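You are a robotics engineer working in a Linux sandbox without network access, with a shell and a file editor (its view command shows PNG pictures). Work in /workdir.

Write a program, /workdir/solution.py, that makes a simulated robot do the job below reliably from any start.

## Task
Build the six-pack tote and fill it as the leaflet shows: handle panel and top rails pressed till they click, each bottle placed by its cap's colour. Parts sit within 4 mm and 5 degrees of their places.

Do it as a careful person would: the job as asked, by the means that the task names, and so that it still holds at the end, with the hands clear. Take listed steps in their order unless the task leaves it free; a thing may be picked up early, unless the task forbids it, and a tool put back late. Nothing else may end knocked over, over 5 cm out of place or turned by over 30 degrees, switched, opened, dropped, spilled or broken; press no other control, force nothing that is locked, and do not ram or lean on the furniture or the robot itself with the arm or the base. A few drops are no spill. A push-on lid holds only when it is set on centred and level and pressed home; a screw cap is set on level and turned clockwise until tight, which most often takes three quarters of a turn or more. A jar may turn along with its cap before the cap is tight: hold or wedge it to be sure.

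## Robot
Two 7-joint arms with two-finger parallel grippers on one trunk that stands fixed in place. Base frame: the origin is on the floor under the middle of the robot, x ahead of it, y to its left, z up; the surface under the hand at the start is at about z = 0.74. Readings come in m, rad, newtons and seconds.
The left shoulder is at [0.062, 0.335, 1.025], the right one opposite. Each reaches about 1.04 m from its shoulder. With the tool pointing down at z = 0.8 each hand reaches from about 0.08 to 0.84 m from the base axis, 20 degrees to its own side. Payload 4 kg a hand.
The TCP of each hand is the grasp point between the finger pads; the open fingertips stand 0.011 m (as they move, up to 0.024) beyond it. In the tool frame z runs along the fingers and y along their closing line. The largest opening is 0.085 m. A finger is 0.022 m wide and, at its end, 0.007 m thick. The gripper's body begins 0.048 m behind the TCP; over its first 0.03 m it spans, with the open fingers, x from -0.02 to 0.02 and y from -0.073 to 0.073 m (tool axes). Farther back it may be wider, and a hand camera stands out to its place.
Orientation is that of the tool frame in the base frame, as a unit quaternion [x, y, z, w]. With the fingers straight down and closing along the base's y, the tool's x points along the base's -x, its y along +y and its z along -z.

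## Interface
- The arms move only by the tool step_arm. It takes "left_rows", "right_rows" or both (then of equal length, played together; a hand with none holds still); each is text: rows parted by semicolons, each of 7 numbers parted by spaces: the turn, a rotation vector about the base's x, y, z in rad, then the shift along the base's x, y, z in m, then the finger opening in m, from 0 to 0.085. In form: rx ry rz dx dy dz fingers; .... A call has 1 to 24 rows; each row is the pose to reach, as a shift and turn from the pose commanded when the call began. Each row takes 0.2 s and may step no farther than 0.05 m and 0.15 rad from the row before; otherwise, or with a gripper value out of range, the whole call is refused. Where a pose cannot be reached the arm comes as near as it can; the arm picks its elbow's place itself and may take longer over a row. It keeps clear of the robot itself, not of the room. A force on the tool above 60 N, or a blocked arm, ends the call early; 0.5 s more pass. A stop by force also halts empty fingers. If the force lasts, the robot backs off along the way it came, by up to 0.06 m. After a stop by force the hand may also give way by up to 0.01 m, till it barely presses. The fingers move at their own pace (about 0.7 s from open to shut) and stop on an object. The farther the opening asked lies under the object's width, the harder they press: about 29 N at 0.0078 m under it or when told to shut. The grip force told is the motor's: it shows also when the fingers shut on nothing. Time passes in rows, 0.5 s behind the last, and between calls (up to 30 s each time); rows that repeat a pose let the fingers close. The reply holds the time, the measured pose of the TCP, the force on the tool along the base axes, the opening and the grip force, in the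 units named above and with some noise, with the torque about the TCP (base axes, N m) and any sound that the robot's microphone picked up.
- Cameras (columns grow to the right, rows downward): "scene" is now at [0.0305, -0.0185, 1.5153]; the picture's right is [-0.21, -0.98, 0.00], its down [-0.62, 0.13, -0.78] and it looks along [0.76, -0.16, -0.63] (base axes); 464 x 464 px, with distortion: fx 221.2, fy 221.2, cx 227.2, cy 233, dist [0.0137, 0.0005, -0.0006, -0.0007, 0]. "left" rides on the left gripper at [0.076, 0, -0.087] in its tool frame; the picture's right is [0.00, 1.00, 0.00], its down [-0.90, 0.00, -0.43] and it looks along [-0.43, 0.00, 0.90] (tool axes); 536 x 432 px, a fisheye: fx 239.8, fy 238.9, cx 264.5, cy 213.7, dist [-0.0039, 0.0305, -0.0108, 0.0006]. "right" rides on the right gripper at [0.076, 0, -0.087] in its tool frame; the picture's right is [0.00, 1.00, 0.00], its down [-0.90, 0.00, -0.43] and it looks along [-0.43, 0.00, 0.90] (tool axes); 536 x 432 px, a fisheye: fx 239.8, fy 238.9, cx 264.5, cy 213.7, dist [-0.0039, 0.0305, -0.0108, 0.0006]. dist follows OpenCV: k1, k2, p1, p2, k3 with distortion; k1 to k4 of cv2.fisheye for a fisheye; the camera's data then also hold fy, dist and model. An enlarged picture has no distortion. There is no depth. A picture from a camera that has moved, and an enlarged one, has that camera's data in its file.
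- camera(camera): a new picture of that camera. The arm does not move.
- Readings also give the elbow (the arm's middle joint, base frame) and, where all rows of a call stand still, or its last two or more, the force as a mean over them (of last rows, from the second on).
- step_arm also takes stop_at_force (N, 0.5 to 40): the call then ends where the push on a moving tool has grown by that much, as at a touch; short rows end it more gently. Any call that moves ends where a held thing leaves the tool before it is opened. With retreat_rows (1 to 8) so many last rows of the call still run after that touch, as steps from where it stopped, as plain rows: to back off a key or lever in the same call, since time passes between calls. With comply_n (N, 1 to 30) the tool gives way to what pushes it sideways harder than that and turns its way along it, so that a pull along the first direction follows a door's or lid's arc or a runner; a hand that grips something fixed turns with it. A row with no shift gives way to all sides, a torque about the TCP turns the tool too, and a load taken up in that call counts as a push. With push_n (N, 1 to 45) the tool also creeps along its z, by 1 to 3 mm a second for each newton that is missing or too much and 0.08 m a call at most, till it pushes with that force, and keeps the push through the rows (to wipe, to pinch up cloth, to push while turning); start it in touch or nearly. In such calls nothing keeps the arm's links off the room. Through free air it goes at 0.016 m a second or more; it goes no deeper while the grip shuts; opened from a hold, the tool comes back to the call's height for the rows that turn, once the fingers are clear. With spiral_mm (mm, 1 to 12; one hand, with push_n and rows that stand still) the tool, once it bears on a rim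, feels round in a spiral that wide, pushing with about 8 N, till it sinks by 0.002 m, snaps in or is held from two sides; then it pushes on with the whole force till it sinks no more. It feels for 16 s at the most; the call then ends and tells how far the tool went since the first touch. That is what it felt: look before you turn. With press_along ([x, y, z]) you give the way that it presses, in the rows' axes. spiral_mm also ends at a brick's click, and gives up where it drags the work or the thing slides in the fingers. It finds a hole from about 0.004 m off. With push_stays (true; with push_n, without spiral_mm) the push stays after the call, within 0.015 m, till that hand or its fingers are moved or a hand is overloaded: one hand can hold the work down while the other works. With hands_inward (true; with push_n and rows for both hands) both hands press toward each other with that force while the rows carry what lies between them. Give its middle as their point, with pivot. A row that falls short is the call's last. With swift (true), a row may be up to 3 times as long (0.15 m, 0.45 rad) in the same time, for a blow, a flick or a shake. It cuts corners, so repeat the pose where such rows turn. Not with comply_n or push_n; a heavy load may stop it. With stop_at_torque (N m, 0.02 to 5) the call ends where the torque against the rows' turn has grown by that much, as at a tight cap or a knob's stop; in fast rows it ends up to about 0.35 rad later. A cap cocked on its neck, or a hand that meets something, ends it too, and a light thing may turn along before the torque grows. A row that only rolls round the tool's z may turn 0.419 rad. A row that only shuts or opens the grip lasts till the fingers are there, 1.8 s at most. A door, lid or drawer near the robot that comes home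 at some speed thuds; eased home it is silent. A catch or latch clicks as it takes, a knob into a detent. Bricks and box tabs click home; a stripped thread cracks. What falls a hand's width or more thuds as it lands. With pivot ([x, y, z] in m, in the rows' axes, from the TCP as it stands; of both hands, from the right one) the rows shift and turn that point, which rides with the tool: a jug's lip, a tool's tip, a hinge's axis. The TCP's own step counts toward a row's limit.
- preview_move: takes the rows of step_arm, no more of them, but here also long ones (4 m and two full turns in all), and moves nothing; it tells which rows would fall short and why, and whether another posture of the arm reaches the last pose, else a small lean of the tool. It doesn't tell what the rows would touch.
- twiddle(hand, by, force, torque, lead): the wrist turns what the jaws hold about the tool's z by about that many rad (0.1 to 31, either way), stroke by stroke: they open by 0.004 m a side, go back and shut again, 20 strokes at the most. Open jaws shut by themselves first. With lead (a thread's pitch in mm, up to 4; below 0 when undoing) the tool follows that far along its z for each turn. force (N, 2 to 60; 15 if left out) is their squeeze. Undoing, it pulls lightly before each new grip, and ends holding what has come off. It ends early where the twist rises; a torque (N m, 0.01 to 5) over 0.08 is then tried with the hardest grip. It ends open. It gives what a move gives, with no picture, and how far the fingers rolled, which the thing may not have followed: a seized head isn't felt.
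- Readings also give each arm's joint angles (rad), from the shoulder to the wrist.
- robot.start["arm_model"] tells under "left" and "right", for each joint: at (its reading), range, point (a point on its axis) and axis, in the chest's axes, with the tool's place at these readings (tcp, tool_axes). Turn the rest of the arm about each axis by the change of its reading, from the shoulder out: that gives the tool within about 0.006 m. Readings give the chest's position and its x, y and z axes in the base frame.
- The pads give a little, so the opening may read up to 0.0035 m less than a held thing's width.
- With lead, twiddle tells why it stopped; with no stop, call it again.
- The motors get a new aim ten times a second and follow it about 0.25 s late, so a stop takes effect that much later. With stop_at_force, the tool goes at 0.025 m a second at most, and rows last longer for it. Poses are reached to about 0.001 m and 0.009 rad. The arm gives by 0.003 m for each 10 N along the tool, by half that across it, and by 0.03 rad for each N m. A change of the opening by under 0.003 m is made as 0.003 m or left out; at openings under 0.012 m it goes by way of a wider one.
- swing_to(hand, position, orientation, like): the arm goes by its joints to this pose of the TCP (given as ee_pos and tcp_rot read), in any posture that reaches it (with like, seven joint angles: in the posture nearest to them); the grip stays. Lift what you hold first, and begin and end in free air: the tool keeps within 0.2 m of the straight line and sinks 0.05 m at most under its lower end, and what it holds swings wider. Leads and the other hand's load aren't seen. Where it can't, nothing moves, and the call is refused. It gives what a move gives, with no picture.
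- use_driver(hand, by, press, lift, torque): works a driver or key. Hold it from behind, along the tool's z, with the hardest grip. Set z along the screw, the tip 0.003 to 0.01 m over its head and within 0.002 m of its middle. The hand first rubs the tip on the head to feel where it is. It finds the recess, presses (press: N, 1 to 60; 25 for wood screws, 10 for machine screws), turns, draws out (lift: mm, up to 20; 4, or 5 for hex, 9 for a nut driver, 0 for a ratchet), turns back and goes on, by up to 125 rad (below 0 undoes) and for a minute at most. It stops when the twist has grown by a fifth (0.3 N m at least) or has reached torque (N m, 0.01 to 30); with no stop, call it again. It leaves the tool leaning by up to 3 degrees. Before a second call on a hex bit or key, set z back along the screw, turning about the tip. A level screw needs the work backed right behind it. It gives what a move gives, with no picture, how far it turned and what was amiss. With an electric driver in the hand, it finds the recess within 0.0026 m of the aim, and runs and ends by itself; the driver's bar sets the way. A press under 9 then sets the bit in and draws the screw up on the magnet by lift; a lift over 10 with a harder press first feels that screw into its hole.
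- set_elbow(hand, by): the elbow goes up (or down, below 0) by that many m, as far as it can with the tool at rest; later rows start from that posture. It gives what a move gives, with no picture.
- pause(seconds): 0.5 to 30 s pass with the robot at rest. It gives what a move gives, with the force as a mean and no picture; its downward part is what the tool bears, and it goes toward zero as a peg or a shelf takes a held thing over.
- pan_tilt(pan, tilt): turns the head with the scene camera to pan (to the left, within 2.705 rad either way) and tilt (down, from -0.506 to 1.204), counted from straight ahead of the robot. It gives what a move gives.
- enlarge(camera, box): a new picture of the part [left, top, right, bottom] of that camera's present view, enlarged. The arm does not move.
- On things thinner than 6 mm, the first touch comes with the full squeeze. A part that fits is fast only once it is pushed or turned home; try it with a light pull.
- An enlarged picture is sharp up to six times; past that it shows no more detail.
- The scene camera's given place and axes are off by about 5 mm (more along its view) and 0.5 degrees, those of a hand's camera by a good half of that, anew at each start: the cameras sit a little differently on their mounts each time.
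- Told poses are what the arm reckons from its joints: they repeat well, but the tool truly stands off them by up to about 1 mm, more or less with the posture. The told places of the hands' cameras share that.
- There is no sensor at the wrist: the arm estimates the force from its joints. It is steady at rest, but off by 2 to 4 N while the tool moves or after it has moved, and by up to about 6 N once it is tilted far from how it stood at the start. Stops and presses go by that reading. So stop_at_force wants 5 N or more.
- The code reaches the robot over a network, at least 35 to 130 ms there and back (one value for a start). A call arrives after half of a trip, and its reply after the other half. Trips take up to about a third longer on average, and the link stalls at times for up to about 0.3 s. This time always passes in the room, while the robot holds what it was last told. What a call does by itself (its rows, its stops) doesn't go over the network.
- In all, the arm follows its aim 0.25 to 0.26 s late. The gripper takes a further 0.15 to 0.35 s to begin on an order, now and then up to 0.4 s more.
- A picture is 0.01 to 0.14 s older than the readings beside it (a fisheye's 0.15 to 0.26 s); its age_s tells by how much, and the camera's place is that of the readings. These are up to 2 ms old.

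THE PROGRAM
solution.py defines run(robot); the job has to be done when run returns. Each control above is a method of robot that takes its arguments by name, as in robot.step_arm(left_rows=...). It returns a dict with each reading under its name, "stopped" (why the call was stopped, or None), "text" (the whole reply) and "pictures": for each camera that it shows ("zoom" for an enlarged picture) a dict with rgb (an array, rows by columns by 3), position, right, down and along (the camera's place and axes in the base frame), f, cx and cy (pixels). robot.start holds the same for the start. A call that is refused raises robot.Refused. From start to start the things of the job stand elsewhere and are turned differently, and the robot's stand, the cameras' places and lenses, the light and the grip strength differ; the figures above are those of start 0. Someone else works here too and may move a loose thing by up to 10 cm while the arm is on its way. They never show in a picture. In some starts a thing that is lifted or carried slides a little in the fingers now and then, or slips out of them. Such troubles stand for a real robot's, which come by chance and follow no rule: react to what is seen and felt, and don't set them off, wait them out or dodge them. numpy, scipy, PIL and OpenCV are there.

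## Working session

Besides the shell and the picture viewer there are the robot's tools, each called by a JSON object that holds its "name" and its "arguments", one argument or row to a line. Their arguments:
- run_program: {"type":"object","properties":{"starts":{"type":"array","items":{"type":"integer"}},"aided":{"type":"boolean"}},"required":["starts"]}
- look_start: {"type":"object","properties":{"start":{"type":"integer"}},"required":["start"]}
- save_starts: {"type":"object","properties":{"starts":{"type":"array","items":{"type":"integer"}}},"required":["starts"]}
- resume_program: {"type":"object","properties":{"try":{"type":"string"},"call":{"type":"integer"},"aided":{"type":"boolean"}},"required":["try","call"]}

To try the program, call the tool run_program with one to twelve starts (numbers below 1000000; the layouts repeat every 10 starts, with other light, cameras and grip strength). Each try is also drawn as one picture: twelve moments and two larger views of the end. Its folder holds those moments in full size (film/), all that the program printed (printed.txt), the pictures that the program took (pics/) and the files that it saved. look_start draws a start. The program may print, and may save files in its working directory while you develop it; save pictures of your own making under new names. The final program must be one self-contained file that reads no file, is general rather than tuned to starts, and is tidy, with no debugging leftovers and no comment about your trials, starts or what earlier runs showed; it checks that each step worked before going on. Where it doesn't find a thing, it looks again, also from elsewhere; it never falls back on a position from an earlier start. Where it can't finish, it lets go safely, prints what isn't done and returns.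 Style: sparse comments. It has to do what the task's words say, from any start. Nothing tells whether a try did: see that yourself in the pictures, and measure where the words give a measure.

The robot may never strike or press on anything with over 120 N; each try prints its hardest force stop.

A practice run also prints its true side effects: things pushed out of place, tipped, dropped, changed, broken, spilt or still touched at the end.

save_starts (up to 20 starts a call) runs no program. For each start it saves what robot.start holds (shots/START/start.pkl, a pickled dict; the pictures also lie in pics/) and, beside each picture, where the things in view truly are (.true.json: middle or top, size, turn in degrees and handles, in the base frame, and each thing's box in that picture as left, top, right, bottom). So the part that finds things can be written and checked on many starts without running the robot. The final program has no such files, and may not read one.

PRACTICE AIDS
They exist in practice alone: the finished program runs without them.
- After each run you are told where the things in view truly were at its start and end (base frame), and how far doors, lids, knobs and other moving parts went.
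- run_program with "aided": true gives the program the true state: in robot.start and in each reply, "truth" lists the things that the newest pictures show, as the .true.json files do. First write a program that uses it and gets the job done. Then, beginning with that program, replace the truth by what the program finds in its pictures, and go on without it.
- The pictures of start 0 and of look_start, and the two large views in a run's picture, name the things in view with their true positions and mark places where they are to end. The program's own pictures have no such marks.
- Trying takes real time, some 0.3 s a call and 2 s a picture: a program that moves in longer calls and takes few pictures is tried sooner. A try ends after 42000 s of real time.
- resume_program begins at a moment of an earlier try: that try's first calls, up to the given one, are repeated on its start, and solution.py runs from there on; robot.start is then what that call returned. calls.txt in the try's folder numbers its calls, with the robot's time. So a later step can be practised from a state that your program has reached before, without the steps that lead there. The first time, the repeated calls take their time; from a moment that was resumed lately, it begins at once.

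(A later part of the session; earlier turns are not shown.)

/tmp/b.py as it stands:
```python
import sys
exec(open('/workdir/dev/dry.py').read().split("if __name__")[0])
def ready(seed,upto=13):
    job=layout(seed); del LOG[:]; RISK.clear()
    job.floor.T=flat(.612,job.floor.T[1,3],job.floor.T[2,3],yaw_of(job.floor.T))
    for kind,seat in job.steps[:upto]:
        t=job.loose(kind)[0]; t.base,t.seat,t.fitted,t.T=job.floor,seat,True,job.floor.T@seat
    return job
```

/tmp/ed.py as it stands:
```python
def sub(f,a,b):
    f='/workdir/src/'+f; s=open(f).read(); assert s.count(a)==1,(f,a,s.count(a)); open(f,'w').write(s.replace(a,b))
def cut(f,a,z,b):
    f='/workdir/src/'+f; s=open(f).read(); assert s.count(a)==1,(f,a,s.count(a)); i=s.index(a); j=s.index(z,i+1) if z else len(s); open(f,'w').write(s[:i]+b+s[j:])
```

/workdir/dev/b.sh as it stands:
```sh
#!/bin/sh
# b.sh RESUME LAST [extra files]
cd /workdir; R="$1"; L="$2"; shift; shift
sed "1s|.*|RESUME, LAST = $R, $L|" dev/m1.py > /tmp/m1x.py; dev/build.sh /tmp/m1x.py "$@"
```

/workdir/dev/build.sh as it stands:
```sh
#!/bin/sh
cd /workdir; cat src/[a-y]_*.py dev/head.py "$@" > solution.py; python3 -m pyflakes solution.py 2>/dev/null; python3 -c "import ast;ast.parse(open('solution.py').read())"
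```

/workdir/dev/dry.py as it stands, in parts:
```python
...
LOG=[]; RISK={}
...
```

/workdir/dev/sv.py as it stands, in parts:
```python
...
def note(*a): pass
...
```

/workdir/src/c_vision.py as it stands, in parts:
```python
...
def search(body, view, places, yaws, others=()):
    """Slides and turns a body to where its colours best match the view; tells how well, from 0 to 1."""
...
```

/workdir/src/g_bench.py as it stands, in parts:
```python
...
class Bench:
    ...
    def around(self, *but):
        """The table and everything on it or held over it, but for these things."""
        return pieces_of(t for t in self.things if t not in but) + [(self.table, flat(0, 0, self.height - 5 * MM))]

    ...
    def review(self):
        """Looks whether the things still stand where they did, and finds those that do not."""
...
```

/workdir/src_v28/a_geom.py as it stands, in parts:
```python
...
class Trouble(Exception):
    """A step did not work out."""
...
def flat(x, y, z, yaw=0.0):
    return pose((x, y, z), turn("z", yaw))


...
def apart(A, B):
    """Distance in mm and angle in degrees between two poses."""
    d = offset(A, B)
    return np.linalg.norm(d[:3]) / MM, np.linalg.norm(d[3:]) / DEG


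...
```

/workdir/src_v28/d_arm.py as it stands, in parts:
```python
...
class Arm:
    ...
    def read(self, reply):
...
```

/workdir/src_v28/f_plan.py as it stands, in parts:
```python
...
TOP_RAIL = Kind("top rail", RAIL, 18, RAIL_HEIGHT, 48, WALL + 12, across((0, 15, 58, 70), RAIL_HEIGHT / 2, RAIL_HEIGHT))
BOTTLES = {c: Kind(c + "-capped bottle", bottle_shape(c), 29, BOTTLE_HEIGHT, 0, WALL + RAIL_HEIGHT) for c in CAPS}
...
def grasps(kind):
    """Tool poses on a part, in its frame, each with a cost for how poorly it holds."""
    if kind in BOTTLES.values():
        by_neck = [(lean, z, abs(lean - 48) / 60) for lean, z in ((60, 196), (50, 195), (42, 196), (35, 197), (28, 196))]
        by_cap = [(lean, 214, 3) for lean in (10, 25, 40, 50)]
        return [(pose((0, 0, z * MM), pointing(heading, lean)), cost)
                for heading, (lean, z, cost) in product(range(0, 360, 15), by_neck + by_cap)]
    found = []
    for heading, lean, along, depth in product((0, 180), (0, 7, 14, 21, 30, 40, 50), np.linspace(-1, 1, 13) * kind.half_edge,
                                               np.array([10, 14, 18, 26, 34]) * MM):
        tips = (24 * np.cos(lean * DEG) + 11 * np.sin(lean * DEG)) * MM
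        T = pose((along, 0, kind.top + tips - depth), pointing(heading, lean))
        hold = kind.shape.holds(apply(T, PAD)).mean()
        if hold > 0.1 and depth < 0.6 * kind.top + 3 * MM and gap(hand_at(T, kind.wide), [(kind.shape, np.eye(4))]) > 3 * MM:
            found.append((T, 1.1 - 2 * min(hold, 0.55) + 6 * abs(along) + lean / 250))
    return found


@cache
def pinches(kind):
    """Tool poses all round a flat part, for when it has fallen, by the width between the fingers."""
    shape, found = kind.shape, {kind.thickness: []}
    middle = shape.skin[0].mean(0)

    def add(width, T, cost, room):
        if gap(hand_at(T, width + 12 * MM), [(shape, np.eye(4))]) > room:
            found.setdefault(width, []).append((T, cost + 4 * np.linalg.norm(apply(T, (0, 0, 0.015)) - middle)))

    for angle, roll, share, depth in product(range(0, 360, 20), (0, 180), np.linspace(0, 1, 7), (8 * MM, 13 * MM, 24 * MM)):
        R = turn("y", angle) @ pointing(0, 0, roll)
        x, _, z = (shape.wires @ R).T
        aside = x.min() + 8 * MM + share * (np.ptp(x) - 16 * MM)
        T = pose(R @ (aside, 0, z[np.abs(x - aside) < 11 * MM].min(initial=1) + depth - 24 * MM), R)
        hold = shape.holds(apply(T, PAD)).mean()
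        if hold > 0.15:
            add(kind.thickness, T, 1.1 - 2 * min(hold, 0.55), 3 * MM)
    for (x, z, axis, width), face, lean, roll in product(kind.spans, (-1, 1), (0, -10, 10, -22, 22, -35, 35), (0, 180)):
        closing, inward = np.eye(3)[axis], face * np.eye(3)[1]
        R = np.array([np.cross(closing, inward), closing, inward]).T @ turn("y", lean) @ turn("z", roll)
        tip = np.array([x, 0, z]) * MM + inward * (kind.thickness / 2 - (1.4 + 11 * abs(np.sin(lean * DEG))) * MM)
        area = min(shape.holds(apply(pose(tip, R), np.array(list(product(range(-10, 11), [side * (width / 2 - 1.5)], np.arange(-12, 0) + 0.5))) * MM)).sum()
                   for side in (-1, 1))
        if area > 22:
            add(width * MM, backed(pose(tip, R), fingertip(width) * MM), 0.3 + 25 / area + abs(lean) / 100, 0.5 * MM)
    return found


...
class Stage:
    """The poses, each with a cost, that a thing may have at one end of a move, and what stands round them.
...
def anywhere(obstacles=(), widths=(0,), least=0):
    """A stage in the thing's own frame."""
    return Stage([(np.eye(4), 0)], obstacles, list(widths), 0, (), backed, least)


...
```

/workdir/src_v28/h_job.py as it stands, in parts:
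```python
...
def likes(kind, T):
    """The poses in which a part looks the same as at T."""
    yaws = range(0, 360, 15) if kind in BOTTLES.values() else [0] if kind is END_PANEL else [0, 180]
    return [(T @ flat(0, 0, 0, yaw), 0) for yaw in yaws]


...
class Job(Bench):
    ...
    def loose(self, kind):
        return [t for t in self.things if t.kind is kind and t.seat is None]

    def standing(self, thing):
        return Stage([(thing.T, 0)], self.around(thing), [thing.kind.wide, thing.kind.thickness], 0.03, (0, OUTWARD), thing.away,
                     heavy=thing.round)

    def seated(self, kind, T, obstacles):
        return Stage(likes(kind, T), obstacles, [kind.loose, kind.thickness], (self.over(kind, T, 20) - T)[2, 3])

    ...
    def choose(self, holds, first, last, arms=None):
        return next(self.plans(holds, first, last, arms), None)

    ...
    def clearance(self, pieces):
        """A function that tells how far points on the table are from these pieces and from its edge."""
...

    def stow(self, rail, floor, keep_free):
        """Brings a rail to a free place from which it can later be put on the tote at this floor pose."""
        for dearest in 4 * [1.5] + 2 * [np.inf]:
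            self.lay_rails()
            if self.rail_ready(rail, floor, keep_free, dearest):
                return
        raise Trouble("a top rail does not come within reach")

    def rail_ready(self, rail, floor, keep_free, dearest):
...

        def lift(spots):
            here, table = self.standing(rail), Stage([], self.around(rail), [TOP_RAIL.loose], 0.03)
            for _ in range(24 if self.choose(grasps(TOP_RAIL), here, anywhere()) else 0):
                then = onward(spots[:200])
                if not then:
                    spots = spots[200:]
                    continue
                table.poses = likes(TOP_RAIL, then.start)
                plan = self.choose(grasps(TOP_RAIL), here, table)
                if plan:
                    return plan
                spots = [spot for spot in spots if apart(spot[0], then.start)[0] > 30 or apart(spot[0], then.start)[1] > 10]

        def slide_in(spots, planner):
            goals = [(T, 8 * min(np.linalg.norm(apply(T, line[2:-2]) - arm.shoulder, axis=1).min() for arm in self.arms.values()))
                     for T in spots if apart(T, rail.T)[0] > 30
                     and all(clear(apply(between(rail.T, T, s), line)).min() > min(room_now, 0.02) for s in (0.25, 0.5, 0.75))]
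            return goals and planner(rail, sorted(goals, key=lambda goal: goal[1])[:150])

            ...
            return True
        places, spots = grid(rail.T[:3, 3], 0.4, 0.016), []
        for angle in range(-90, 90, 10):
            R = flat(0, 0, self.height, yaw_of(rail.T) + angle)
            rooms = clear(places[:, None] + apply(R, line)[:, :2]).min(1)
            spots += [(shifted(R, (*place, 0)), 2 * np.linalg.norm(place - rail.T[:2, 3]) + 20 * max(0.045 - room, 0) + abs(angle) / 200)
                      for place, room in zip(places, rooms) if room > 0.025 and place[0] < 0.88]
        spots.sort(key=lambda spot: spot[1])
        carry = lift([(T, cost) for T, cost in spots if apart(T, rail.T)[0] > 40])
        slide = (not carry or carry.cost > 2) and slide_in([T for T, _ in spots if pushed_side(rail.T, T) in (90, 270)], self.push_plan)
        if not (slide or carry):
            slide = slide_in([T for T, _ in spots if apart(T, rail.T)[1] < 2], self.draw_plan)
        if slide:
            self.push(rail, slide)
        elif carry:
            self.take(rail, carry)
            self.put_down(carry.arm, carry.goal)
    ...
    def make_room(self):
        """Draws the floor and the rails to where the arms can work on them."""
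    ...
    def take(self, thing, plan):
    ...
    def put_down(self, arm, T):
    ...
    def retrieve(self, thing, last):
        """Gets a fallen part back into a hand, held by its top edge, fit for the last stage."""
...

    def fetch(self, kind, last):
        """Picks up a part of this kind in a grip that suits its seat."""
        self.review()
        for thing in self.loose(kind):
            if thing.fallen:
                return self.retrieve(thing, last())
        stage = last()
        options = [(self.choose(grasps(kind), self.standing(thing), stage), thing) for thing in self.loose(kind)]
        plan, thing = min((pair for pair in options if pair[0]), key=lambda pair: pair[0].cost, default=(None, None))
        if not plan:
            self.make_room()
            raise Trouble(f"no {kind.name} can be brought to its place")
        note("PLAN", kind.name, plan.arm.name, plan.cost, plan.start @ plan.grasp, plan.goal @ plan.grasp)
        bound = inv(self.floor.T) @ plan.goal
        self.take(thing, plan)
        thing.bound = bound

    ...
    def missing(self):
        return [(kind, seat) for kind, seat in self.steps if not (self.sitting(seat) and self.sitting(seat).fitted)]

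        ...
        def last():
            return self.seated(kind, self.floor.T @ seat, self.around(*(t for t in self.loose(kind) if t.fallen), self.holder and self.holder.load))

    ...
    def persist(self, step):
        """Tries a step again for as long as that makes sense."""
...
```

```bash
cd /workdir; grep -h "PLAN.*red" runs/030_start11[0-9]/notes.txt | cut -c1-150; python3 - <<'E'
exec(open('/tmp/ed.py').read())
cut('h_job.py','''        def lift(spots):''','''        def slide_in(spots''','')
sub('h_job.py','carry = lift([(T, cost) for T, cost in spots if apart(T, rail.T)[0] > 40])','carry = self.relay(rail, grasps(TOP_RAIL), [(T, cost) for T, cost in spots if apart(T, rail.T)[0] > 40], onward)')
sub('h_job.py','''    def stow(self, rail, floor, keep_free):''','''    def relay(self, thing, holds, spots, onward):
        """A plan that sets a thing down at one of these spots, from which there is a plan onward."""
        here, table = self.standing(thing), Stage([], self.around(thing), [thing.kind.loose], 0.03)
        for _ in range(24 if self.choose(holds, here, anywhere()) else 0):
            then = onward(spots[:200])
            if not then:
                spots = spots[200:]
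                continue
            table.poses = likes(thing.kind, then.start)
            plan = self.choose(holds, here, table)
            if plan:
                return plan
            spots = [(T, cost) for T, cost in spots if apart(T, then.start)[0] > 30 or apart(T, then.start)[1] > 10 and not thing.round]

    def bring_near(self, bottle, last):
        """Moves a bottle to where a hand can take it by its neck to the last stage; tells whether it did."""
        def onward(spots):
            turned = [(T, cost) for spot, cost in spots for T, _ in likes(bottle.kind, spot)]
            return self.choose([(then.grasp, 0)], Stage(turned, others, [bottle.kind.wide], 0.03, heavy=True), anywhere(), [then.arm])

        holds, others = [hold for hold in grasps(bottle.kind) if by_neck(hold[0])], self.around(bottle)
        then, places = self.choose(holds, anywhere(), last), self.top[::7, :2]
        spots = [(flat(*place, self.height), 2 * np.linalg.norm(place - bottle.T[:2, 3]) - 20 * min(room, 0.09))
                 for place, room in zip(places, self.clearance(others[:-1])(places)) if room > 0.05]
        plan = then and self.relay(bottle, holds, sorted(spots, key=lambda spot: spot[1]), onward)
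        if plan:
            note("RELAY", bottle.name, plan.arm.name, plan.cost, plan.start, plan.goal, then.arm.name, then.cost)
            self.take(bottle, plan)
            self.put_down(plan.arm, plan.goal)
        return bool(plan)

    def stow(self, rail, floor, keep_free):''')
sub('f_plan.py','''        by_neck = [(lean, z,''','''        on_neck = [(lean, z,''')
sub('f_plan.py','''        by_cap = [(lean, 214''','''        on_cap = [(lean, 214''')
sub('f_plan.py','by_neck + by_cap)]','on_neck + on_cap)]')
sub('f_plan.py','''@cache
def pinches(kind):''','''def by_neck(grasp):
    """Whether a bottle that slides in this grasp is caught by its cap."""
    return grasp[2, 3] < 0.2


@cache
def pinches(kind):''')
cut('h_job.py','''    def fetch(self, kind, last):''','''        note("PLAN"''','''    def fetch(self, kind, last, relays=2):
        """Picks up a part of this kind in a grip that suits its seat."""
        self.review()
        for thing in self.loose(kind):
            if thing.fallen:
                return self.retrieve(thing, last())
        stage = last()
        options = [(self.choose(grasps(kind), self.standing(thing), stage), thing) for thing in self.loose(kind)]
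        plan, thing = min((pair for pair in options if pair[0]), key=lambda pair: pair[0].cost, default=(None, None))
        if kind in BOTTLES.values() and relays and not (plan and by_neck(plan.grasp)):
            if any(self.bring_near(bottle, stage) for bottle in sorted(self.loose(kind), key=lambda bottle: bottle.T[0, 3])):
                return self.fetch(kind, last, relays - 1)
        if not plan:
            self.make_room()
            raise Trouble(f"no {kind.name} can be brought to its place")
''')
E
cat > /tmp/b2.py <<'E'
exec(open('/tmp/b.py').read())
for seed in eval(sys.argv[1]):
    job=ready(seed); t0=time.time(); res='ok'
    try:
        while job.missing(): job.persist(job.fit_next)
    except Exception as e: res='FAIL %r'%e
    print(seed,res,'%.0f'%(time.time()-t0),[l[:40] for l in LOG if l.split()[0] in ('AGAIN','REACH','BUMP','NOWATCH')][:3],flush=True)
    for l in LOG:
        if l.startswith('RELAY') or l.startswith('PLAN red'): print('    ',l[:170])
E
(python3 /tmp/b2.py '[41,49,30,31,32,33,34]' > /tmp/o1.txt 2>&1 &); python3 /tmp/b2.py '[43,44,35,36,37,38,39]'; sleep 20; cat /tmp/o1.txt
```

```text
 816 1257 PLAN red-capped bottle right 0.75 [826.8 -680.4 936.5|-179.95 -35.02 -30.23] [653.9 -180.5 952.0|-179.94 -35.07 -3.08]
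 958 1479 PLAN red-capped bottle left -0.54 [698.8 335.0 935.5|-179.98 -41.99 -30.21] [583.3 -176.3 951.8|-179.80 -42.10 -3.10]
 975 1482 PLAN red-capped bottle left 1.52 [689.4 312.0 936.8|-180.00 -35.01 -29.91] [657.8 -146.4 952.8|179.98 -35.04 5.22]
 993 1505 PLAN red-capped bottle left 1.52 [688.8 310.2 936.8|180.00 -35.00 -29.90] [657.8 -146.4 952.8|179.98 -35.04 5.22]
1139 1738 PLAN red-capped bottle right 0.79 [861.7 -668.3 935.7|179.98 -42.00 -29.90] [585.8 -153.3 952.1|179.90 -42.13 -9.59]
 882 1418 PLAN red-capped bottle left 0.27 [762.4 381.2 936.9|-179.97 -34.97 -15.44] [657.5 -125.3 952.1|179.97 -34.98 -5.66]
1030 1660 PLAN red-capped bottle right 1.73 [939.0 -590.1 935.8|179.99 -59.99 -30.41] [586.6 -117.6 951.4|-179.63 -60.02 -6.23]
 885 1438 PLAN red-capped bottle left 0.85 [697.0 298.4 937.2|-179.96 -34.95 -30.45] [660.7 -145.0 953.2|-179.93 -35.10 -0.22]
1020 1672 PLAN red-capped bottle right -0.54 [863.1 -641.1 935.0|-179.93 -50.04 -0.48] [588.8 -144.2 951.7|-179.94 -50.16 -0.05]
 853 1322 PLAN red-capped bottle left 1.10 [689.1 307.7 937.2|-179.96 -34.97 -29.97] [634.5 -182.4 952.9|-179.99 -34.95 -3.69]
1000 1564 PLAN red-capped bottle right 1.93 [905.1 -665.4 936.4|-179.94 -60.00 -30.00] [561.8 -178.0 952.3|-179.79 -60.01 -3.80]
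 953 1447 PLAN red-capped bottle left 0.57 [753.5 312.8 936.9|-180.00 -35.00 -30.16] [652.6 -140.0 953.0|179.95 -34.90 -0.53]
1098 1677 PLAN red-capped bottle right -0.31 [890.9 -602.4 934.8|-179.99 -50.01 -0.16] [580.5 -138.7 951.8|179.93 -50.06 -0.35]
 837 1294 PLAN red-capped bottle left 0.59 [712.7 268.7 937.7|179.97 -35.05 -29.93] [637.6 -153.6 953.3|179.79 -35.00 0.46]
 981 1523 PLAN red-capped bottle right 0.20 [891.7 -556.1 936.6|179.94 -41.99 -14.91] [564.8 -154.5 952.4|-179.93 -42.09 -14.76]
 865 1385 PLAN red-capped bottle left 0.86 [699.2 288.8 936.9|179.99 -35.05 -30.14] [646.5 -140.2 952.9|179.87 -34.96 -5.04]
1033 1648 PLAN red-capped bottle right 1.42 [940.7 -551.2 935.9|-179.99 -60.01 -15.16] [574.5 -133.0 952.2|179.96 -60.10 -5.30]
 830 1362 PLAN red-capped bottle left 0.79 [716.3 331.9 936.5|-179.98 -34.97 -29.82] [660.4 -142.2 952.5|179.97 -35.03 0.03]
 971 1601 PLAN red-capped bottle right 2.43 [900.9 -707.0 935.5|-179.96 -59.99 -29.84] [587.4 -142.3 952.0|-179.80 -60.01 -0.08]
43 ok 36 []
     RELAY red-capped bottle left -0.75 [700.7 298.6 740.0|0.00 0.00 0.00] [788.0 -60.0 740.0|0.00 0.00 0.00] right -0.40
     PLAN red-capped bottle right -0.38 [788.0 -60.0 936.0|180.00 -28.00 15.00] [647.8 -195.0 952.0|180.00 -28.00 5.43]
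     PLAN red-capped bottle right 6.29 [936.5 -638.1 935.0|180.00 -50.00 -15.00] [576.2 -201.8 951.0|180.00 -50.00 -9.57]
44 ok 42 []
     RELAY red-capped bottle left -0.77 [729.4 372.8 740.0|0.00 0.00 0.00] [788.0 -60.0 740.0|0.00 0.00 30.00] right -0.42
     PLAN red-capped bottle right -0.40 [788.0 -60.0 936.0|180.00 -28.00 15.00] [647.7 -162.8 952.0|180.00 -28.00 7.51]
     PLAN red-capped bottle right 11.12 [946.9 -660.1 935.0|180.00 -50.00 -15.00] [576.3 -172.2 951.0|180.00 -50.00 -7.49]
35 ok 37 []
     PLAN red-capped bottle left 0.63 [685.6 303.4 937.0|180.00 -35.00 -30.00] [647.7 -120.7 953.0|180.00 -35.00 7.15]
     PLAN red-capped bottle right 0.51 [900.7 -618.8 935.0|180.00 -50.00 -15.00] [576.3 -129.7 951.0|180.00 -50.00 7.15]
36 ok 46 []
     PLAN red-capped bottle left 0.36 [626.0 391.0 937.0|180.00 -35.00 -30.00] [648.0 -129.5 953.0|180.00 -35.00 -1.55]
     PLAN red-capped bottle right -0.72 [858.3 -648.8 935.0|180.00 -50.00 -45.00] [576.0 -127.5 951.0|180.00 -50.00 -1.55]
37 ok 40 []
     RELAY red-capped bottle left -0.77 [749.3 404.4 740.0|0.00 0.00 0.00] [776.0 -24.0 740.0|0.00 0.00 30.00] right -0.41
     PLAN red-capped bottle right -0.39 [776.0 -24.0 936.0|180.00 -28.00 30.00] [647.9 -192.4 952.0|180.00 -28.00 3.24]
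     PLAN red-capped bottle right 0.93 [852.4 -711.1 936.0|180.00 -42.00 -30.00] [576.1 -196.5 952.0|180.00 -42.00 -11.76]
38 ok 35 []
     PLAN red-capped bottle right 0.03 [840.7 -588.6 936.0|180.00 -28.00 -15.00] [648.0 -141.0 952.0|180.00 -28.00 2.15]
     PLAN red-capped bottle left -0.56 [636.1 337.2 935.0|180.00 -50.00 -45.00] [576.0 -143.7 951.0|180.00 -50.00 2.15]
39 ok 36 []
     PLAN red-capped bottle right 0.78 [824.8 -695.4 937.0|180.00 -35.00 -30.00] [647.9 -191.1 953.0|180.00 -35.00 -3.10]
     PLAN red-capped bottle left -0.66 [748.7 373.5 935.0|180.00 -50.00 -30.00] [576.1 -187.2 951.0|180.00 -50.00 -3.10]
41 ok 39 []
     RELAY red-capped bottle left -0.81 [742.4 387.9 740.0|0.00 0.00 0.00] [800.0 -96.0 740.0|0.00 0.00 0.00] right -0.41
     PLAN red-capped bottle right -0.40 [800.0 -96.0 936.0|180.00 -28.00 15.00] [647.9 -186.6 952.0|180.00 -28.00 5.23]
     RELAY red-capped bottle right 9.35 [948.3 -701.1 740.0|0.00 0.00 0.00] [776.0 -108.0 740.0|0.00 0.00 90.00] left -0.79
     PLAN red-capped bottle left -0.66 [776.0 -108.0 935.0|180.00 -50.00 -60.00] [576.1 -193.2 951.0|180.00 -50.00 5.23]
49 ok 45 []
     PLAN red-capped bottle left 1.66 [712.7 389.3 937.0|180.00 -35.00 30.00] [648.0 -167.4 953.0|180.00 -35.00 1.98]
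     RELAY red-capped bottle right 10.66 [959.3 -683.2 740.0|0.00 0.00 0.00] [788.0 -144.0 740.0|0.00 0.00 90.00] left -0.80
     PLAN red-capped bottle right -0.38 [788.0 -144.0 936.0|180.00 -28.00 15.00] [576.0 -169.9 952.0|180.00 -28.00 -13.02]
30 ok 35 []
     RELAY red-capped bottle left -0.75 [644.2 407.3 740.0|0.00 0.00 0.00] [788.0 -60.0 740.0|0.00 0.00 -15.00] right -0.42
     PLAN red-capped bottle right -0.40 [788.0 -60.0 936.0|180.00 -28.00 15.00] [648.0 -191.7 952.0|180.00 -28.00 1.48]
     PLAN red-capped bottle right 1.88 [929.9 -558.7 935.0|180.00 -50.00 -15.00] [576.0 -193.5 951.0|180.00 -50.00 -13.52]
31 ok 40 []
     PLAN red-capped bottle left 0.62 [692.9 350.4 937.0|180.00 -35.00 30.00] [648.0 -146.5 953.0|180.00 -35.00 -0.44]
     PLAN red-capped bottle right 3.87 [937.6 -634.7 936.0|180.00 -60.00 -30.00] [576.0 -145.9 952.0|180.00 -60.00 -0.44]
32 ok 36 []
     PLAN red-capped bottle right -0.41 [827.9 -552.4 936.0|180.00 -28.00 -15.00] [648.0 -171.6 952.0|180.00 -28.00 -2.83]
     PLAN red-capped bottle left -0.35 [643.9 302.3 935.0|180.00 -50.00 45.00] [576.0 -168.0 951.0|180.00 -50.00 -2.83]
33 ok 40 []
     PLAN red-capped bottle left 0.30 [776.5 336.1 937.0|180.00 -35.00 30.00] [647.9 -129.8 953.0|180.00 -35.00 -3.93]
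     PLAN red-capped bottle right -0.33 [870.5 -684.6 935.0|180.00 -50.00 -30.00] [576.1 -124.9 951.0|180.00 -50.00 -3.93]
34 ok 38 []
     RELAY red-capped bottle left -0.80 [713.3 253.0 740.0|0.00 0.00 0.00] [800.0 -96.0 740.0|0.00 0.00 -60.00] right -0.42
     PLAN red-capped bottle right -0.41 [800.0 -96.0 936.0|180.00 -28.00 15.00] [648.0 -179.1 952.0|180.00 -28.00 2.42]
     PLAN red-capped bottle right 4.39 [907.2 -689.1 935.0|180.00 -50.00 -30.00] [576.0 -182.1 951.0|180.00 -50.00 -12.58]
```

```bash
cd /workdir; cat > /tmp/st.py <<'E'
import sys,re,glob,numpy as np
for f in sorted(glob.glob('/workdir/runs/%s_start*/notes.txt'%sys.argv[1])):
    out=[];n=0;room=99;tamp=0
    for l in open(f):
        w=l.split()
        if len(w)<3: continue
        if w[2]=='room': n+=1; room=min(room,float(w[3]))
        if w[2]=='tamped': tamp+=1
        if w[2]=='STATE' and w[3].isdigit() and w[3]!='0': out.append('%d%s'%(n,'t'*tamp)+('(%.0f)'%room if room<2 else '')); n=0; room=99; tamp=0
    fin=[np.abs(np.array(re.search(r'\[(.*)\]',l)[1].split(),float)) for l in open(f) if ' final ' in l]
    print(f.split('/')[3],' '.join(out),np.max(fin,0) if fin else '')
E
python3 /tmp/st.py 030; grep -h "STOP" runs/030_start1*/notes.txt | awk '{$1="";$2="";print}' | sed 's/[0-9.]\+/N/g' | sort | uniq -c | sort -rn | head
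```

```text
030_start110 1 1 1 1 1 1 1 1 1 1 1 1 1(1) 1 1 1 1 1 1 [0.85 1.19 0.49 0.29 0.37 0.14]
030_start111 1 1 1 1 1 1 1 1 2(1) 1 1 2 1(1) 1 1 1 1 1 1 [1.2  1.14 0.47 0.4  0.49 0.37]
030_start112 1 1 1 1 1 1 1 1 1 1 1 1(1) 1(1) 1 1 1 1 1 1 [1.3  1.27 0.23 1.36 0.26 0.08]
030_start113 1 1 1 2 1 1 1 1 1 1 1 1 1 1 1 1 1 1 1 [2.04 2.13 0.47 0.44 0.42 0.48]
030_start114 1 1 1 1 1 1t 1 1 1 1 1 1(1) 1(2) 1 1 1 1 1 1 [1.06 1.62 0.38 0.33 0.52 0.14]
030_start115 1 2 1 1 1 1 1 1 1 1 1 1(0) 1 1 1 1 1 1 1 [1.43 1.5  0.33 0.28 0.31 0.24]
030_start116 1 1 1 1 1 1 1 1 1 1 1 1(2) 2(1) 1 1 1 1 1 1 [1.74 1.39 0.26 0.22 0.28 0.17]
030_start117 1 1 1 1 1 1 1 3 1 1 1 1(1) 1(1) 1(2) 1 1 1 1 1 [0.87 2.02 0.35 1.26 0.25 0.23]
030_start118  
030_start119 1 1 1 1 1 1 1 1 1 1 1 1 1(1) 1 1 1 1 1 1 [1.17 0.79 0.74 0.38 0.38 0.4 ]
     34   STOP in row N (right hand): the force on the tool changed by as much as
      4   STOP in row N (right hand): the held thing left the tool; the commanded
      3   STOP in row N (left hand): the force on the tool changed by as much as
      2   STOP in row N (left hand): the force on the tool changed by as much as w
      1   STOP in row N (left hand): the held thing left the tool; the commanded p
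```

```bash
cd /workdir; cat > dev/rel.py <<'E'
def before_step(job):
    if job.done in (13, 16):
        def forced():
            kind, seat = job.missing()[0]; job.review()
            job.bring_near(max(job.loose(kind), key=lambda t: t.T[1, 3]), job.seated(kind, job.floor.T @ seat, job.around()))
        job.persist(forced)
E
grep "STATE 13" runs/030_start11[29]/notes.txt; dev/b.sh "['030_start112/state_13','030_start119/state_13']" 19 dev/rel.py; (nohup python3 dev/dry.py 130 160 > /tmp/dry130.txt 2>&1 &)
```

```text
runs/030_start112/notes.txt: 878 1410 STATE 13
runs/030_start119/notes.txt: 826 1354 STATE 13
```

{"name": "resume_program", "arguments": {
  "try": "030_start112",
  "call": 878
}}

```text
start 112: the program ran to its end; ended at 2028 s after 361 calls; force stops 0; side effects: none; picture: runs/031_start112/film.png
truly, at the start (base frame, m): tote floor middle [0.709, -0.131, 0.748], turned -96.0 degrees; end panel middle [0.661, 0.135, 0.806], turned -91.0 degrees; cross divider middle [0.659, 0.059, 0.787], turned -1.0 degrees; end panel middle [0.662, 0.173, 0.806], turned -91.0 degrees; cross divider middle [0.66, 0.097, 0.787], turned -1.0 degrees; plain slat middle [0.664, -0.353, 0.762], turned 27.0 degrees; plain slat middle [0.679, -0.384, 0.762], turned 27.0 degrees; name slat middle [0.694, -0.414, 0.762], turned 27.0 degrees; name slat middle [0.71, -0.444, 0.762], turned 27.0 degrees; plain slat middle [0.725, -0.475, 0.762], turned 27.0 degrees; plain slat middle [0.74, -0.505, 0.762], turned 27.0 degrees; yellow-capped bottle middle [0.6, 0.298, 0.853], turned -28.0 degrees; red-capped bottle middle [0.761, 0.382, 0.853], turned -63.0 degrees; blue-capped bottle middle [0.921, 0.286, 0.853], turned -67.0 degrees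; yellow-capped bottle middle [0.74, -0.607, 0.853], turned 91.0 degrees; red-capped bottle middle [0.942, -0.589, 0.853], turned 135.0 degrees
truly, at the end (base frame, m): tote floor middle [0.624, -0.12, 0.748], turned -96.0 degrees; end panel middle [0.634, -0.012, 0.804], turned 84.0 degrees; cross divider middle [0.627, -0.085, 0.785], turned -6.0 degrees; end panel middle [0.613, -0.228, 0.804], turned -96.0 degrees; cross divider middle [0.62, -0.155, 0.785], turned -6.0 degrees; plain slat middle [0.553, -0.113, 0.772], turned 85.0 degrees; name slat middle [0.553, -0.113, 0.804], turned 85.0 degrees; plain slat middle [0.694, -0.127, 0.835], turned 85.0 degrees; plain slat middle [0.553, -0.113, 0.835], turned 85.0 degrees; yellow-capped bottle middle [0.595, -0.046, 0.869], turned -34.0 degrees; red-capped bottle middle [0.66, -0.123, 0.869], turned -68.0 degrees; blue-capped bottle middle [0.581, -0.184, 0.869], turned -73.0 degrees; yellow-capped bottle middle [0.667, -0.054, 0.869], turned 161.0 degrees; red-capped bottle middle [0.588, -0.116, 0.869], turned 159.0 degrees; blue-capped bottle middle [0.654, -0.194, 0.869], turned -119.0 degrees; handle panel middle [0.624, -0.12, 0.853], turned -95.0 degrees
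```

```bash
cd /workdir; grep -E "RELAY|AGAIN|DROP|PLAN|DONE|approach|near" runs/031_start112/notes.txt | cut -c1-200; sleep 420; cat /tmp/dry130.txt
```

```text
   4 1418 RELAY red-capped bottle left -0.79 [762.3 381.3 739.9|0.03 0.03 -0.42] [812.0 -48.0 739.7|0.00 0.00 15.00] right -0.39
  10 1428 approach red-capped bottle 0.93 0.93 [-1.93 -0.5   0.04 -0.   -0.01 -0.  ]
  27 1461 PLAN red-capped bottle right -0.36 [812.5 -48.0 935.7|-180.00 -28.00 14.96] [657.5 -125.3 951.1|179.98 -27.98 -5.66]
  32 1472 approach red-capped bottle 0.88 0.88 [ 0.28  0.13  0.02  0.02 -0.02  0.  ]
  75 1537 PLAN yellow-capped bottle right -0.38 [738.0 -608.1 935.8|-179.97 -28.02 -15.43] [664.8 -54.2 951.3|179.96 -27.96 54.36]
  80 1544 approach yellow-capped bottle 0.90 0.90 [-0.16  0.53  0.07 -0.   -0.01  0.  ]
 125 1619 PLAN blue-capped bottle right -0.10 [572.4 -604.3 935.8|-179.98 -28.03 -0.43] [650.7 -193.6 951.6|179.99 -28.11 -65.67]
 130 1625 approach blue-capped bottle 0.84 0.84 [ 1.17  0.76 -0.    0.01 -0.03 -0.  ]
 174 1700 RELAY red-capped bottle right 1.41 [939.0 -590.1 739.8|0.00 0.01 -0.42] [872.0 -564.0 739.7|0.00 0.00 -15.00] right -0.86
 179 1710 approach red-capped bottle 0.89 0.89 [ 1.58  0.53 -0.01  0.01 -0.   -0.  ]
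 183 1720 near [-33.53  10.04   0.  ] (np.float64(0.394593185370328), np.float64(0.42384410159043256))
 195 1740 PLAN red-capped bottle right -0.73 [873.4 -563.0 934.8|-179.99 -50.00 -44.99] [586.1 -117.2 950.6|-179.95 -50.02 -5.81]
 200 1748 approach red-capped bottle 0.85 0.85 [-0.18 -0.19  0.07  0.01  0.01 -0.  ]
 248 1833 PLAN yellow-capped bottle left -0.64 [601.0 297.6 935.9|-179.99 -27.95 -30.42] [593.6 -47.3 951.7|179.98 -28.03 -35.65]
 253 1840 approach yellow-capped bottle 0.92 0.92 [-2.03 -0.23  0.24  0.01  0.   -0.  ]
 297 1908 PLAN blue-capped bottle left -0.54 [921.8 284.6 934.8|-179.90 -50.00 14.51] [579.4 -186.8 951.0|179.98 -49.96 9.37]
 303 1918 approach blue-capped bottle 0.94 0.94 [-2.33 -1.59 -0.02  0.01 -0.    0.  ]
 360 2026 DONE
130 ok 19 122s maxcost 1.6 []
131 ok 19 90s maxcost 1.4 []
132 ok 19 100s maxcost 1.4 []
133 ok 19 90s maxcost 1.9 []
134 ok 19 88s maxcost 1.4 []
135 ok 19 88s maxcost 1.4 []
136 ok 19 90s maxcost 2.6 ['NOWATCH divider']
137 ok 19 84s maxcost 1.9 []
138 ok 19 102s maxcost 2.1 ['NOWATCH top rail']
139 FAIL RuntimeError('gave up: no end panel can be brought to its place') 0 102s maxcost 0.0 ['AGAIN no end panel can be brought to its place']
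140 ok 19 82s maxcost 1.6 []
141 ok 19 99s maxcost 1.3 []
142 ok 19 91s maxcost 1.9 []
143 ok 19 92s maxcost 5.6 []
144 ok 19 101s maxcost 1.4 []
145 ok 19 93s maxcost 1.3 []
146 FAIL RuntimeError('gave up: no hand gets at a top rail') 0 4s maxcost 0.0 ['AGAIN no hand gets at a top rail']
147 ok 19 93s maxcost 3.4 []
148 ok 19 81s maxcost 1.5 ['NOWATCH top rail']
149 ok 19 94s maxcost 1.5 []
150 ok 19 88s maxcost 1.8 []
151 ok 19 85s maxcost 1.5 []
152 ok 19 85s maxcost 1.4 ['NOWATCH top rail']
153 ok 19 83s maxcost 1.7 []
154 ok 19 90s maxcost 1.4 []
155 ok 19 111s maxcost 2.0 []
```

View /workdir/runs/031_start112/film.png

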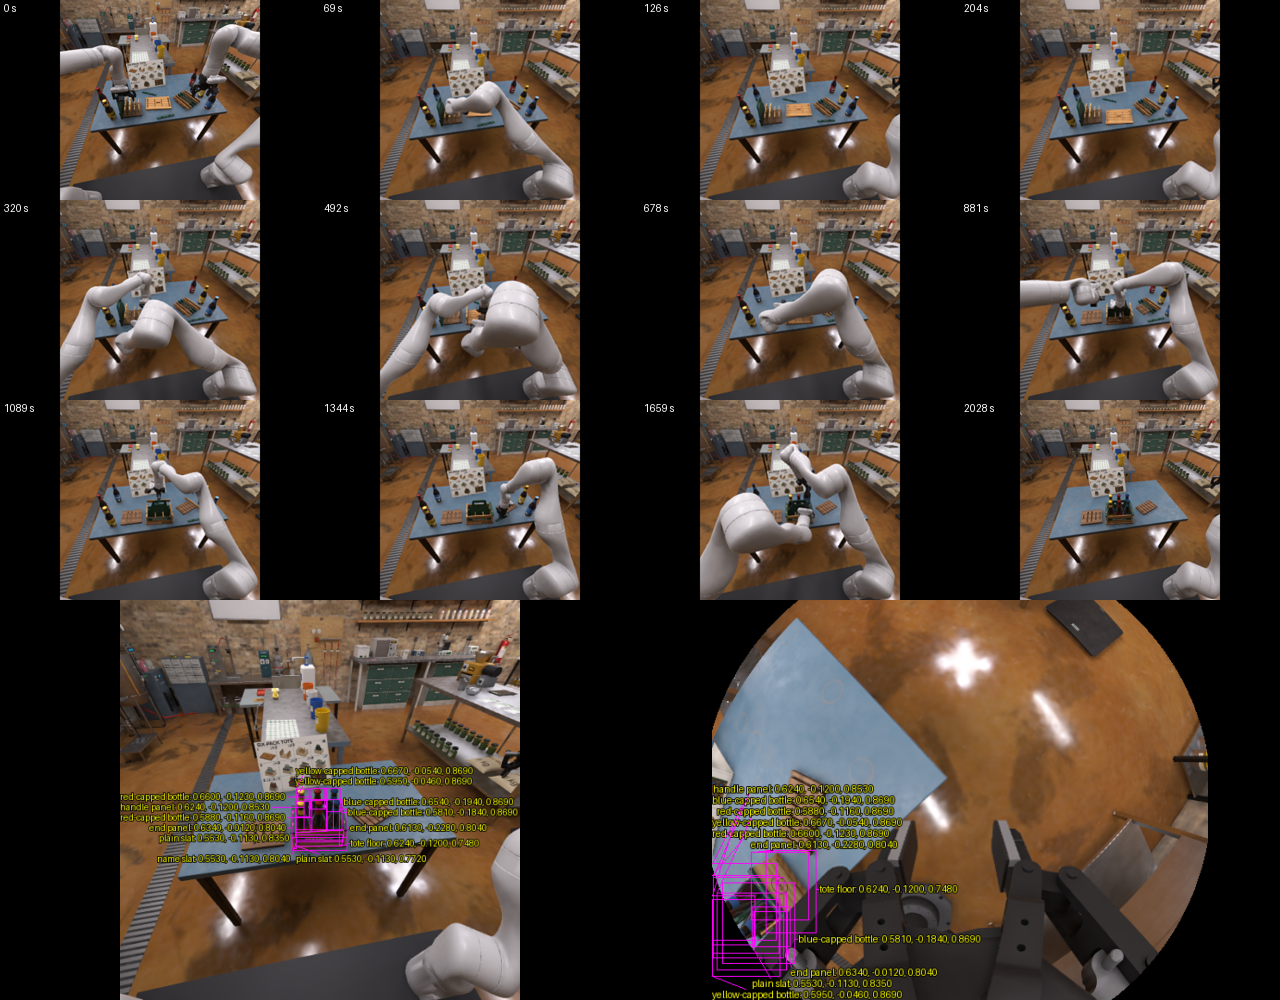

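```bash
cd /workdir; ls; ls src; wc -l src/*.py; cat dev/b.sh; cat dev/final.py
```

```text
dev
pics
runs
shots
solution.py
src
src_v19
src_v24
src_v25
src_v27
src_v28
start0
a_geom.py
b_shapes.py
c_vision.py
c_x_fallen.py
d_arm.py
e_eyes.py
f_plan.py
g_bench.py
h_job.py
   117 src/a_geom.py
   299 src/b_shapes.py
   325 src/c_vision.py
   110 src/c_x_fallen.py
   190 src/d_arm.py
    62 src/e_eyes.py
   339 src/f_plan.py
   398 src/g_bench.py
   982 src/h_job.py
  2822 total
#!/bin/sh
# b.sh RESUME LAST [extra files]
cd /workdir; R="$1"; L="$2"; shift; shift
sed "1s|.*|RESUME, LAST = $R, $L|" dev/m1.py > /tmp/m1x.py; dev/build.sh /tmp/m1x.py "$@"
# writes the tidy solution.py: the sources without the notes
import ast,glob,sys
src=''.join(open(f).read() for f in sorted(glob.glob('/workdir/src/[a-y]_*.py')))
def only_note(s):
    if isinstance(s,ast.Expr): return isinstance(s.value,ast.Call) and getattr(s.value.func,'id',None)=='note'
    return isinstance(s,ast.If) and not s.orelse and all(map(only_note,s.body))
drop=set()
for n in ast.walk(ast.parse(src)):
    if only_note(n): drop|=set(range(n.lineno-1,n.end_lineno))
out=''.join(l for i,l in enumerate(src.splitlines(True)) if i not in drop).rstrip()+'\n'
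tree=ast.parse(out); assert 'note(' not in out
for f in ast.walk(tree):
    if isinstance(f,ast.FunctionDef):
        names=[n for n in ast.walk(f) if isinstance(n,ast.Name)]
        un={n.id for n in names if isinstance(n.ctx,ast.Store)}-{n.id for n in names if isinstance(n.ctx,ast.Load)}-{'_'}
        if un: print('unused in',f.name,un)
import re
for n in set(re.findall(r'def (\w+)',out))|{t.id for s in tree.body if isinstance(s,ast.Assign) for x in s.targets for t in ast.walk(x) if isinstance(t,ast.Name)}|{a.name for s in tree.body if isinstance(s,ast.ImportFrom) for a in s.names}:
    if len(re.findall(r'\b'+n+r'\b',out))<2 and n!='run': print('never used',n)
open(sys.argv[1] if len(sys.argv)>1 else '/workdir/solution.py','w').write(out); print(len(out.splitlines()),'lines, longest',max(map(len,out.splitlines())))
```

```bash
cd /workdir; dev/b.sh None 99; wc -l solution.py; cat /tmp/dry/139.txt | tail -30; echo ------; cat /tmp/dry/146.txt | tail -30; nproc
```

```text
2923 solution.py
took 18.00 0.00 [-0.  0.  0. -0.  0.  0.]
approach top rail 1 1 [0. 0. 0. 0. 0. 0.]
took 18.00 0.00 [ 0.  0.  0. -0.  0.  0.]
AGAIN no end panel can be brought to its place
work place [615.6 -164.7 756.0|0.00 0.00 -6.81]
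approach top rail 1 1 [0. 0. 0. 0. 0. 0.]
took 18.00 0.00 [0. 0. 0. 0. 0. 0.]
approach top rail 1 1 [0. 0. 0. 0. 0. 0.]
took 18.00 0.00 [-0.  0.  0. -0. -0.  0.]
approach top rail 1 1 [0. 0. 0. 0. 0. 0.]
took 18.00 0.00 [ 0.  0. -0. -0. -0.  0.]
approach top rail 1 1 [0. 0. 0. 0. 0. 0.]
took 18.00 0.00 [-0.  0.  0. -0. -0.  0.]
AGAIN no end panel can be brought to its place
Traceback (most recent call last):
  File "/workdir/dev/dry.py", line 98, in dry
    job.persist(job.make_room); job.build(); job.let_go()
                                ~~~~~~~~~^^
  File "/workdir/src/h_job.py", line 951, in build
    self.persist(self.fit_next)
    ~~~~~~~~~~~~^^^^^^^^^^^^^^^
  File "/workdir/dev/dry.py", line 85, in persist
    return _persist(self,once)
  File "/workdir/src/h_job.py", line 937, in persist
    return step()
  File "/workdir/dev/dry.py", line 82, in once
    if len(seen)>4: raise RuntimeError('gave up: '+seen[-1])
                    ^^^^^^^^^^^^^^^^^^^^^^^^^^^^^^^^^^^^^^^^
RuntimeError: gave up: no end panel can be brought to its place

------
work place [610.6 -150.0 756.0|0.00 0.00 -2.57]
AGAIN no hand gets at a top rail
work place [610.6 -150.0 756.0|0.00 0.00 -2.57]
AGAIN no hand gets at a top rail
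work place [610.6 -150.0 756.0|0.00 0.00 -2.57]
AGAIN no hand gets at a top rail
work place [610.6 -150.0 756.0|0.00 0.00 -2.57]
AGAIN no hand gets at a top rail
work place [610.6 -150.0 756.0|0.00 0.00 -2.57]
AGAIN no hand gets at a top rail
Traceback (most recent call last):
  File "/workdir/dev/dry.py", line 98, in dry
    job.persist(job.make_room); job.build(); job.let_go()
    ~~~~~~~~~~~^^^^^^^^^^^^^^^
  File "/workdir/dev/dry.py", line 85, in persist
    return _persist(self,once)
  File "/workdir/src/h_job.py", line 937, in persist
    return step()
  File "/workdir/dev/dry.py", line 82, in once
    if len(seen)>4: raise RuntimeError('gave up: '+seen[-1])
                    ^^^^^^^^^^^^^^^^^^^^^^^^^^^^^^^^^^^^^^^^
RuntimeError: gave up: no hand gets at a top rail

2
```

{"name": "run_program", "arguments": {
  "starts": [118]
}}

```text
start 118: the program ran to its end; ended at 1908 s after 1201 calls; force stops 0; side effects: none; picture: runs/032_start118/film.png
truly, at the start (base frame, m): tote floor middle [0.732, -0.17, 0.748], turned -89.0 degrees; end panel middle [0.675, 0.102, 0.806], turned -102.0 degrees; cross divider middle [0.659, 0.028, 0.787], turned -12.0 degrees; end panel middle [0.683, 0.14, 0.806], turned -102.0 degrees; cross divider middle [0.667, 0.065, 0.787], turned -12.0 degrees; plain slat middle [0.655, -0.351, 0.762], turned -5.0 degrees; plain slat middle [0.652, -0.385, 0.762], turned -5.0 degrees; name slat middle [0.649, -0.419, 0.762], turned -5.0 degrees; name slat middle [0.646, -0.453, 0.762], turned -5.0 degrees; plain slat middle [0.643, -0.487, 0.762], turned -5.0 degrees; plain slat middle [0.64, -0.521, 0.762], turned -5.0 degrees; yellow-capped bottle middle [0.568, 0.401, 0.853], turned -113.0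 degrees; red-capped bottle middle [0.629, 0.301, 0.853], turned -9.0 degrees; blue-capped bottle middle [0.844, 0.285, 0.853], turned 76.0 degrees; yellow-capped bottle middle [0.707, -0.618, 0.853], turned -85.0 degrees; red-capped bottle middle [0.851, -0.599, 0.853], turned -65.0 degrees
truly, at the end (base frame, m): tote floor middle [0.614, -0.169, 0.748], turned -89.0 degrees; end panel middle [0.612, -0.061, 0.804], turned 91.0 degrees; cross divider middle [0.615, -0.205, 0.785], turned 1.0 degrees; end panel middle [0.617, -0.278, 0.804], turned -89.0 degrees; cross divider middle [0.613, -0.134, 0.785], turned 1.0 degrees; plain slat middle [0.543, -0.171, 0.835], turned 91.0 degrees; name slat middle [0.543, -0.171, 0.804], turned 91.0 degrees; plain slat middle [0.543, -0.17, 0.772], turned 91.0 degrees; plain slat middle [0.685, -0.167, 0.835], turned 91.0 degrees; yellow-capped bottle middle [0.576, -0.099, 0.869], turned -96.0 degrees; red-capped bottle middle [0.576, -0.169, 0.869], turned 23.0 degrees; blue-capped bottle middle [0.58, -0.241, 0.869], turned 107.0 degrees; yellow-capped bottle middle [0.649, -0.099, 0.869], turned 6.0 degrees; red-capped bottle middle [0.651, -0.169, 0.869], turned -35.0 degrees; blue-capped bottle middle [0.652, -0.237, 0.869], turned 105.0 degrees; handle panel middle [0.614, -0.169, 0.853], turned -89.0 degrees
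```

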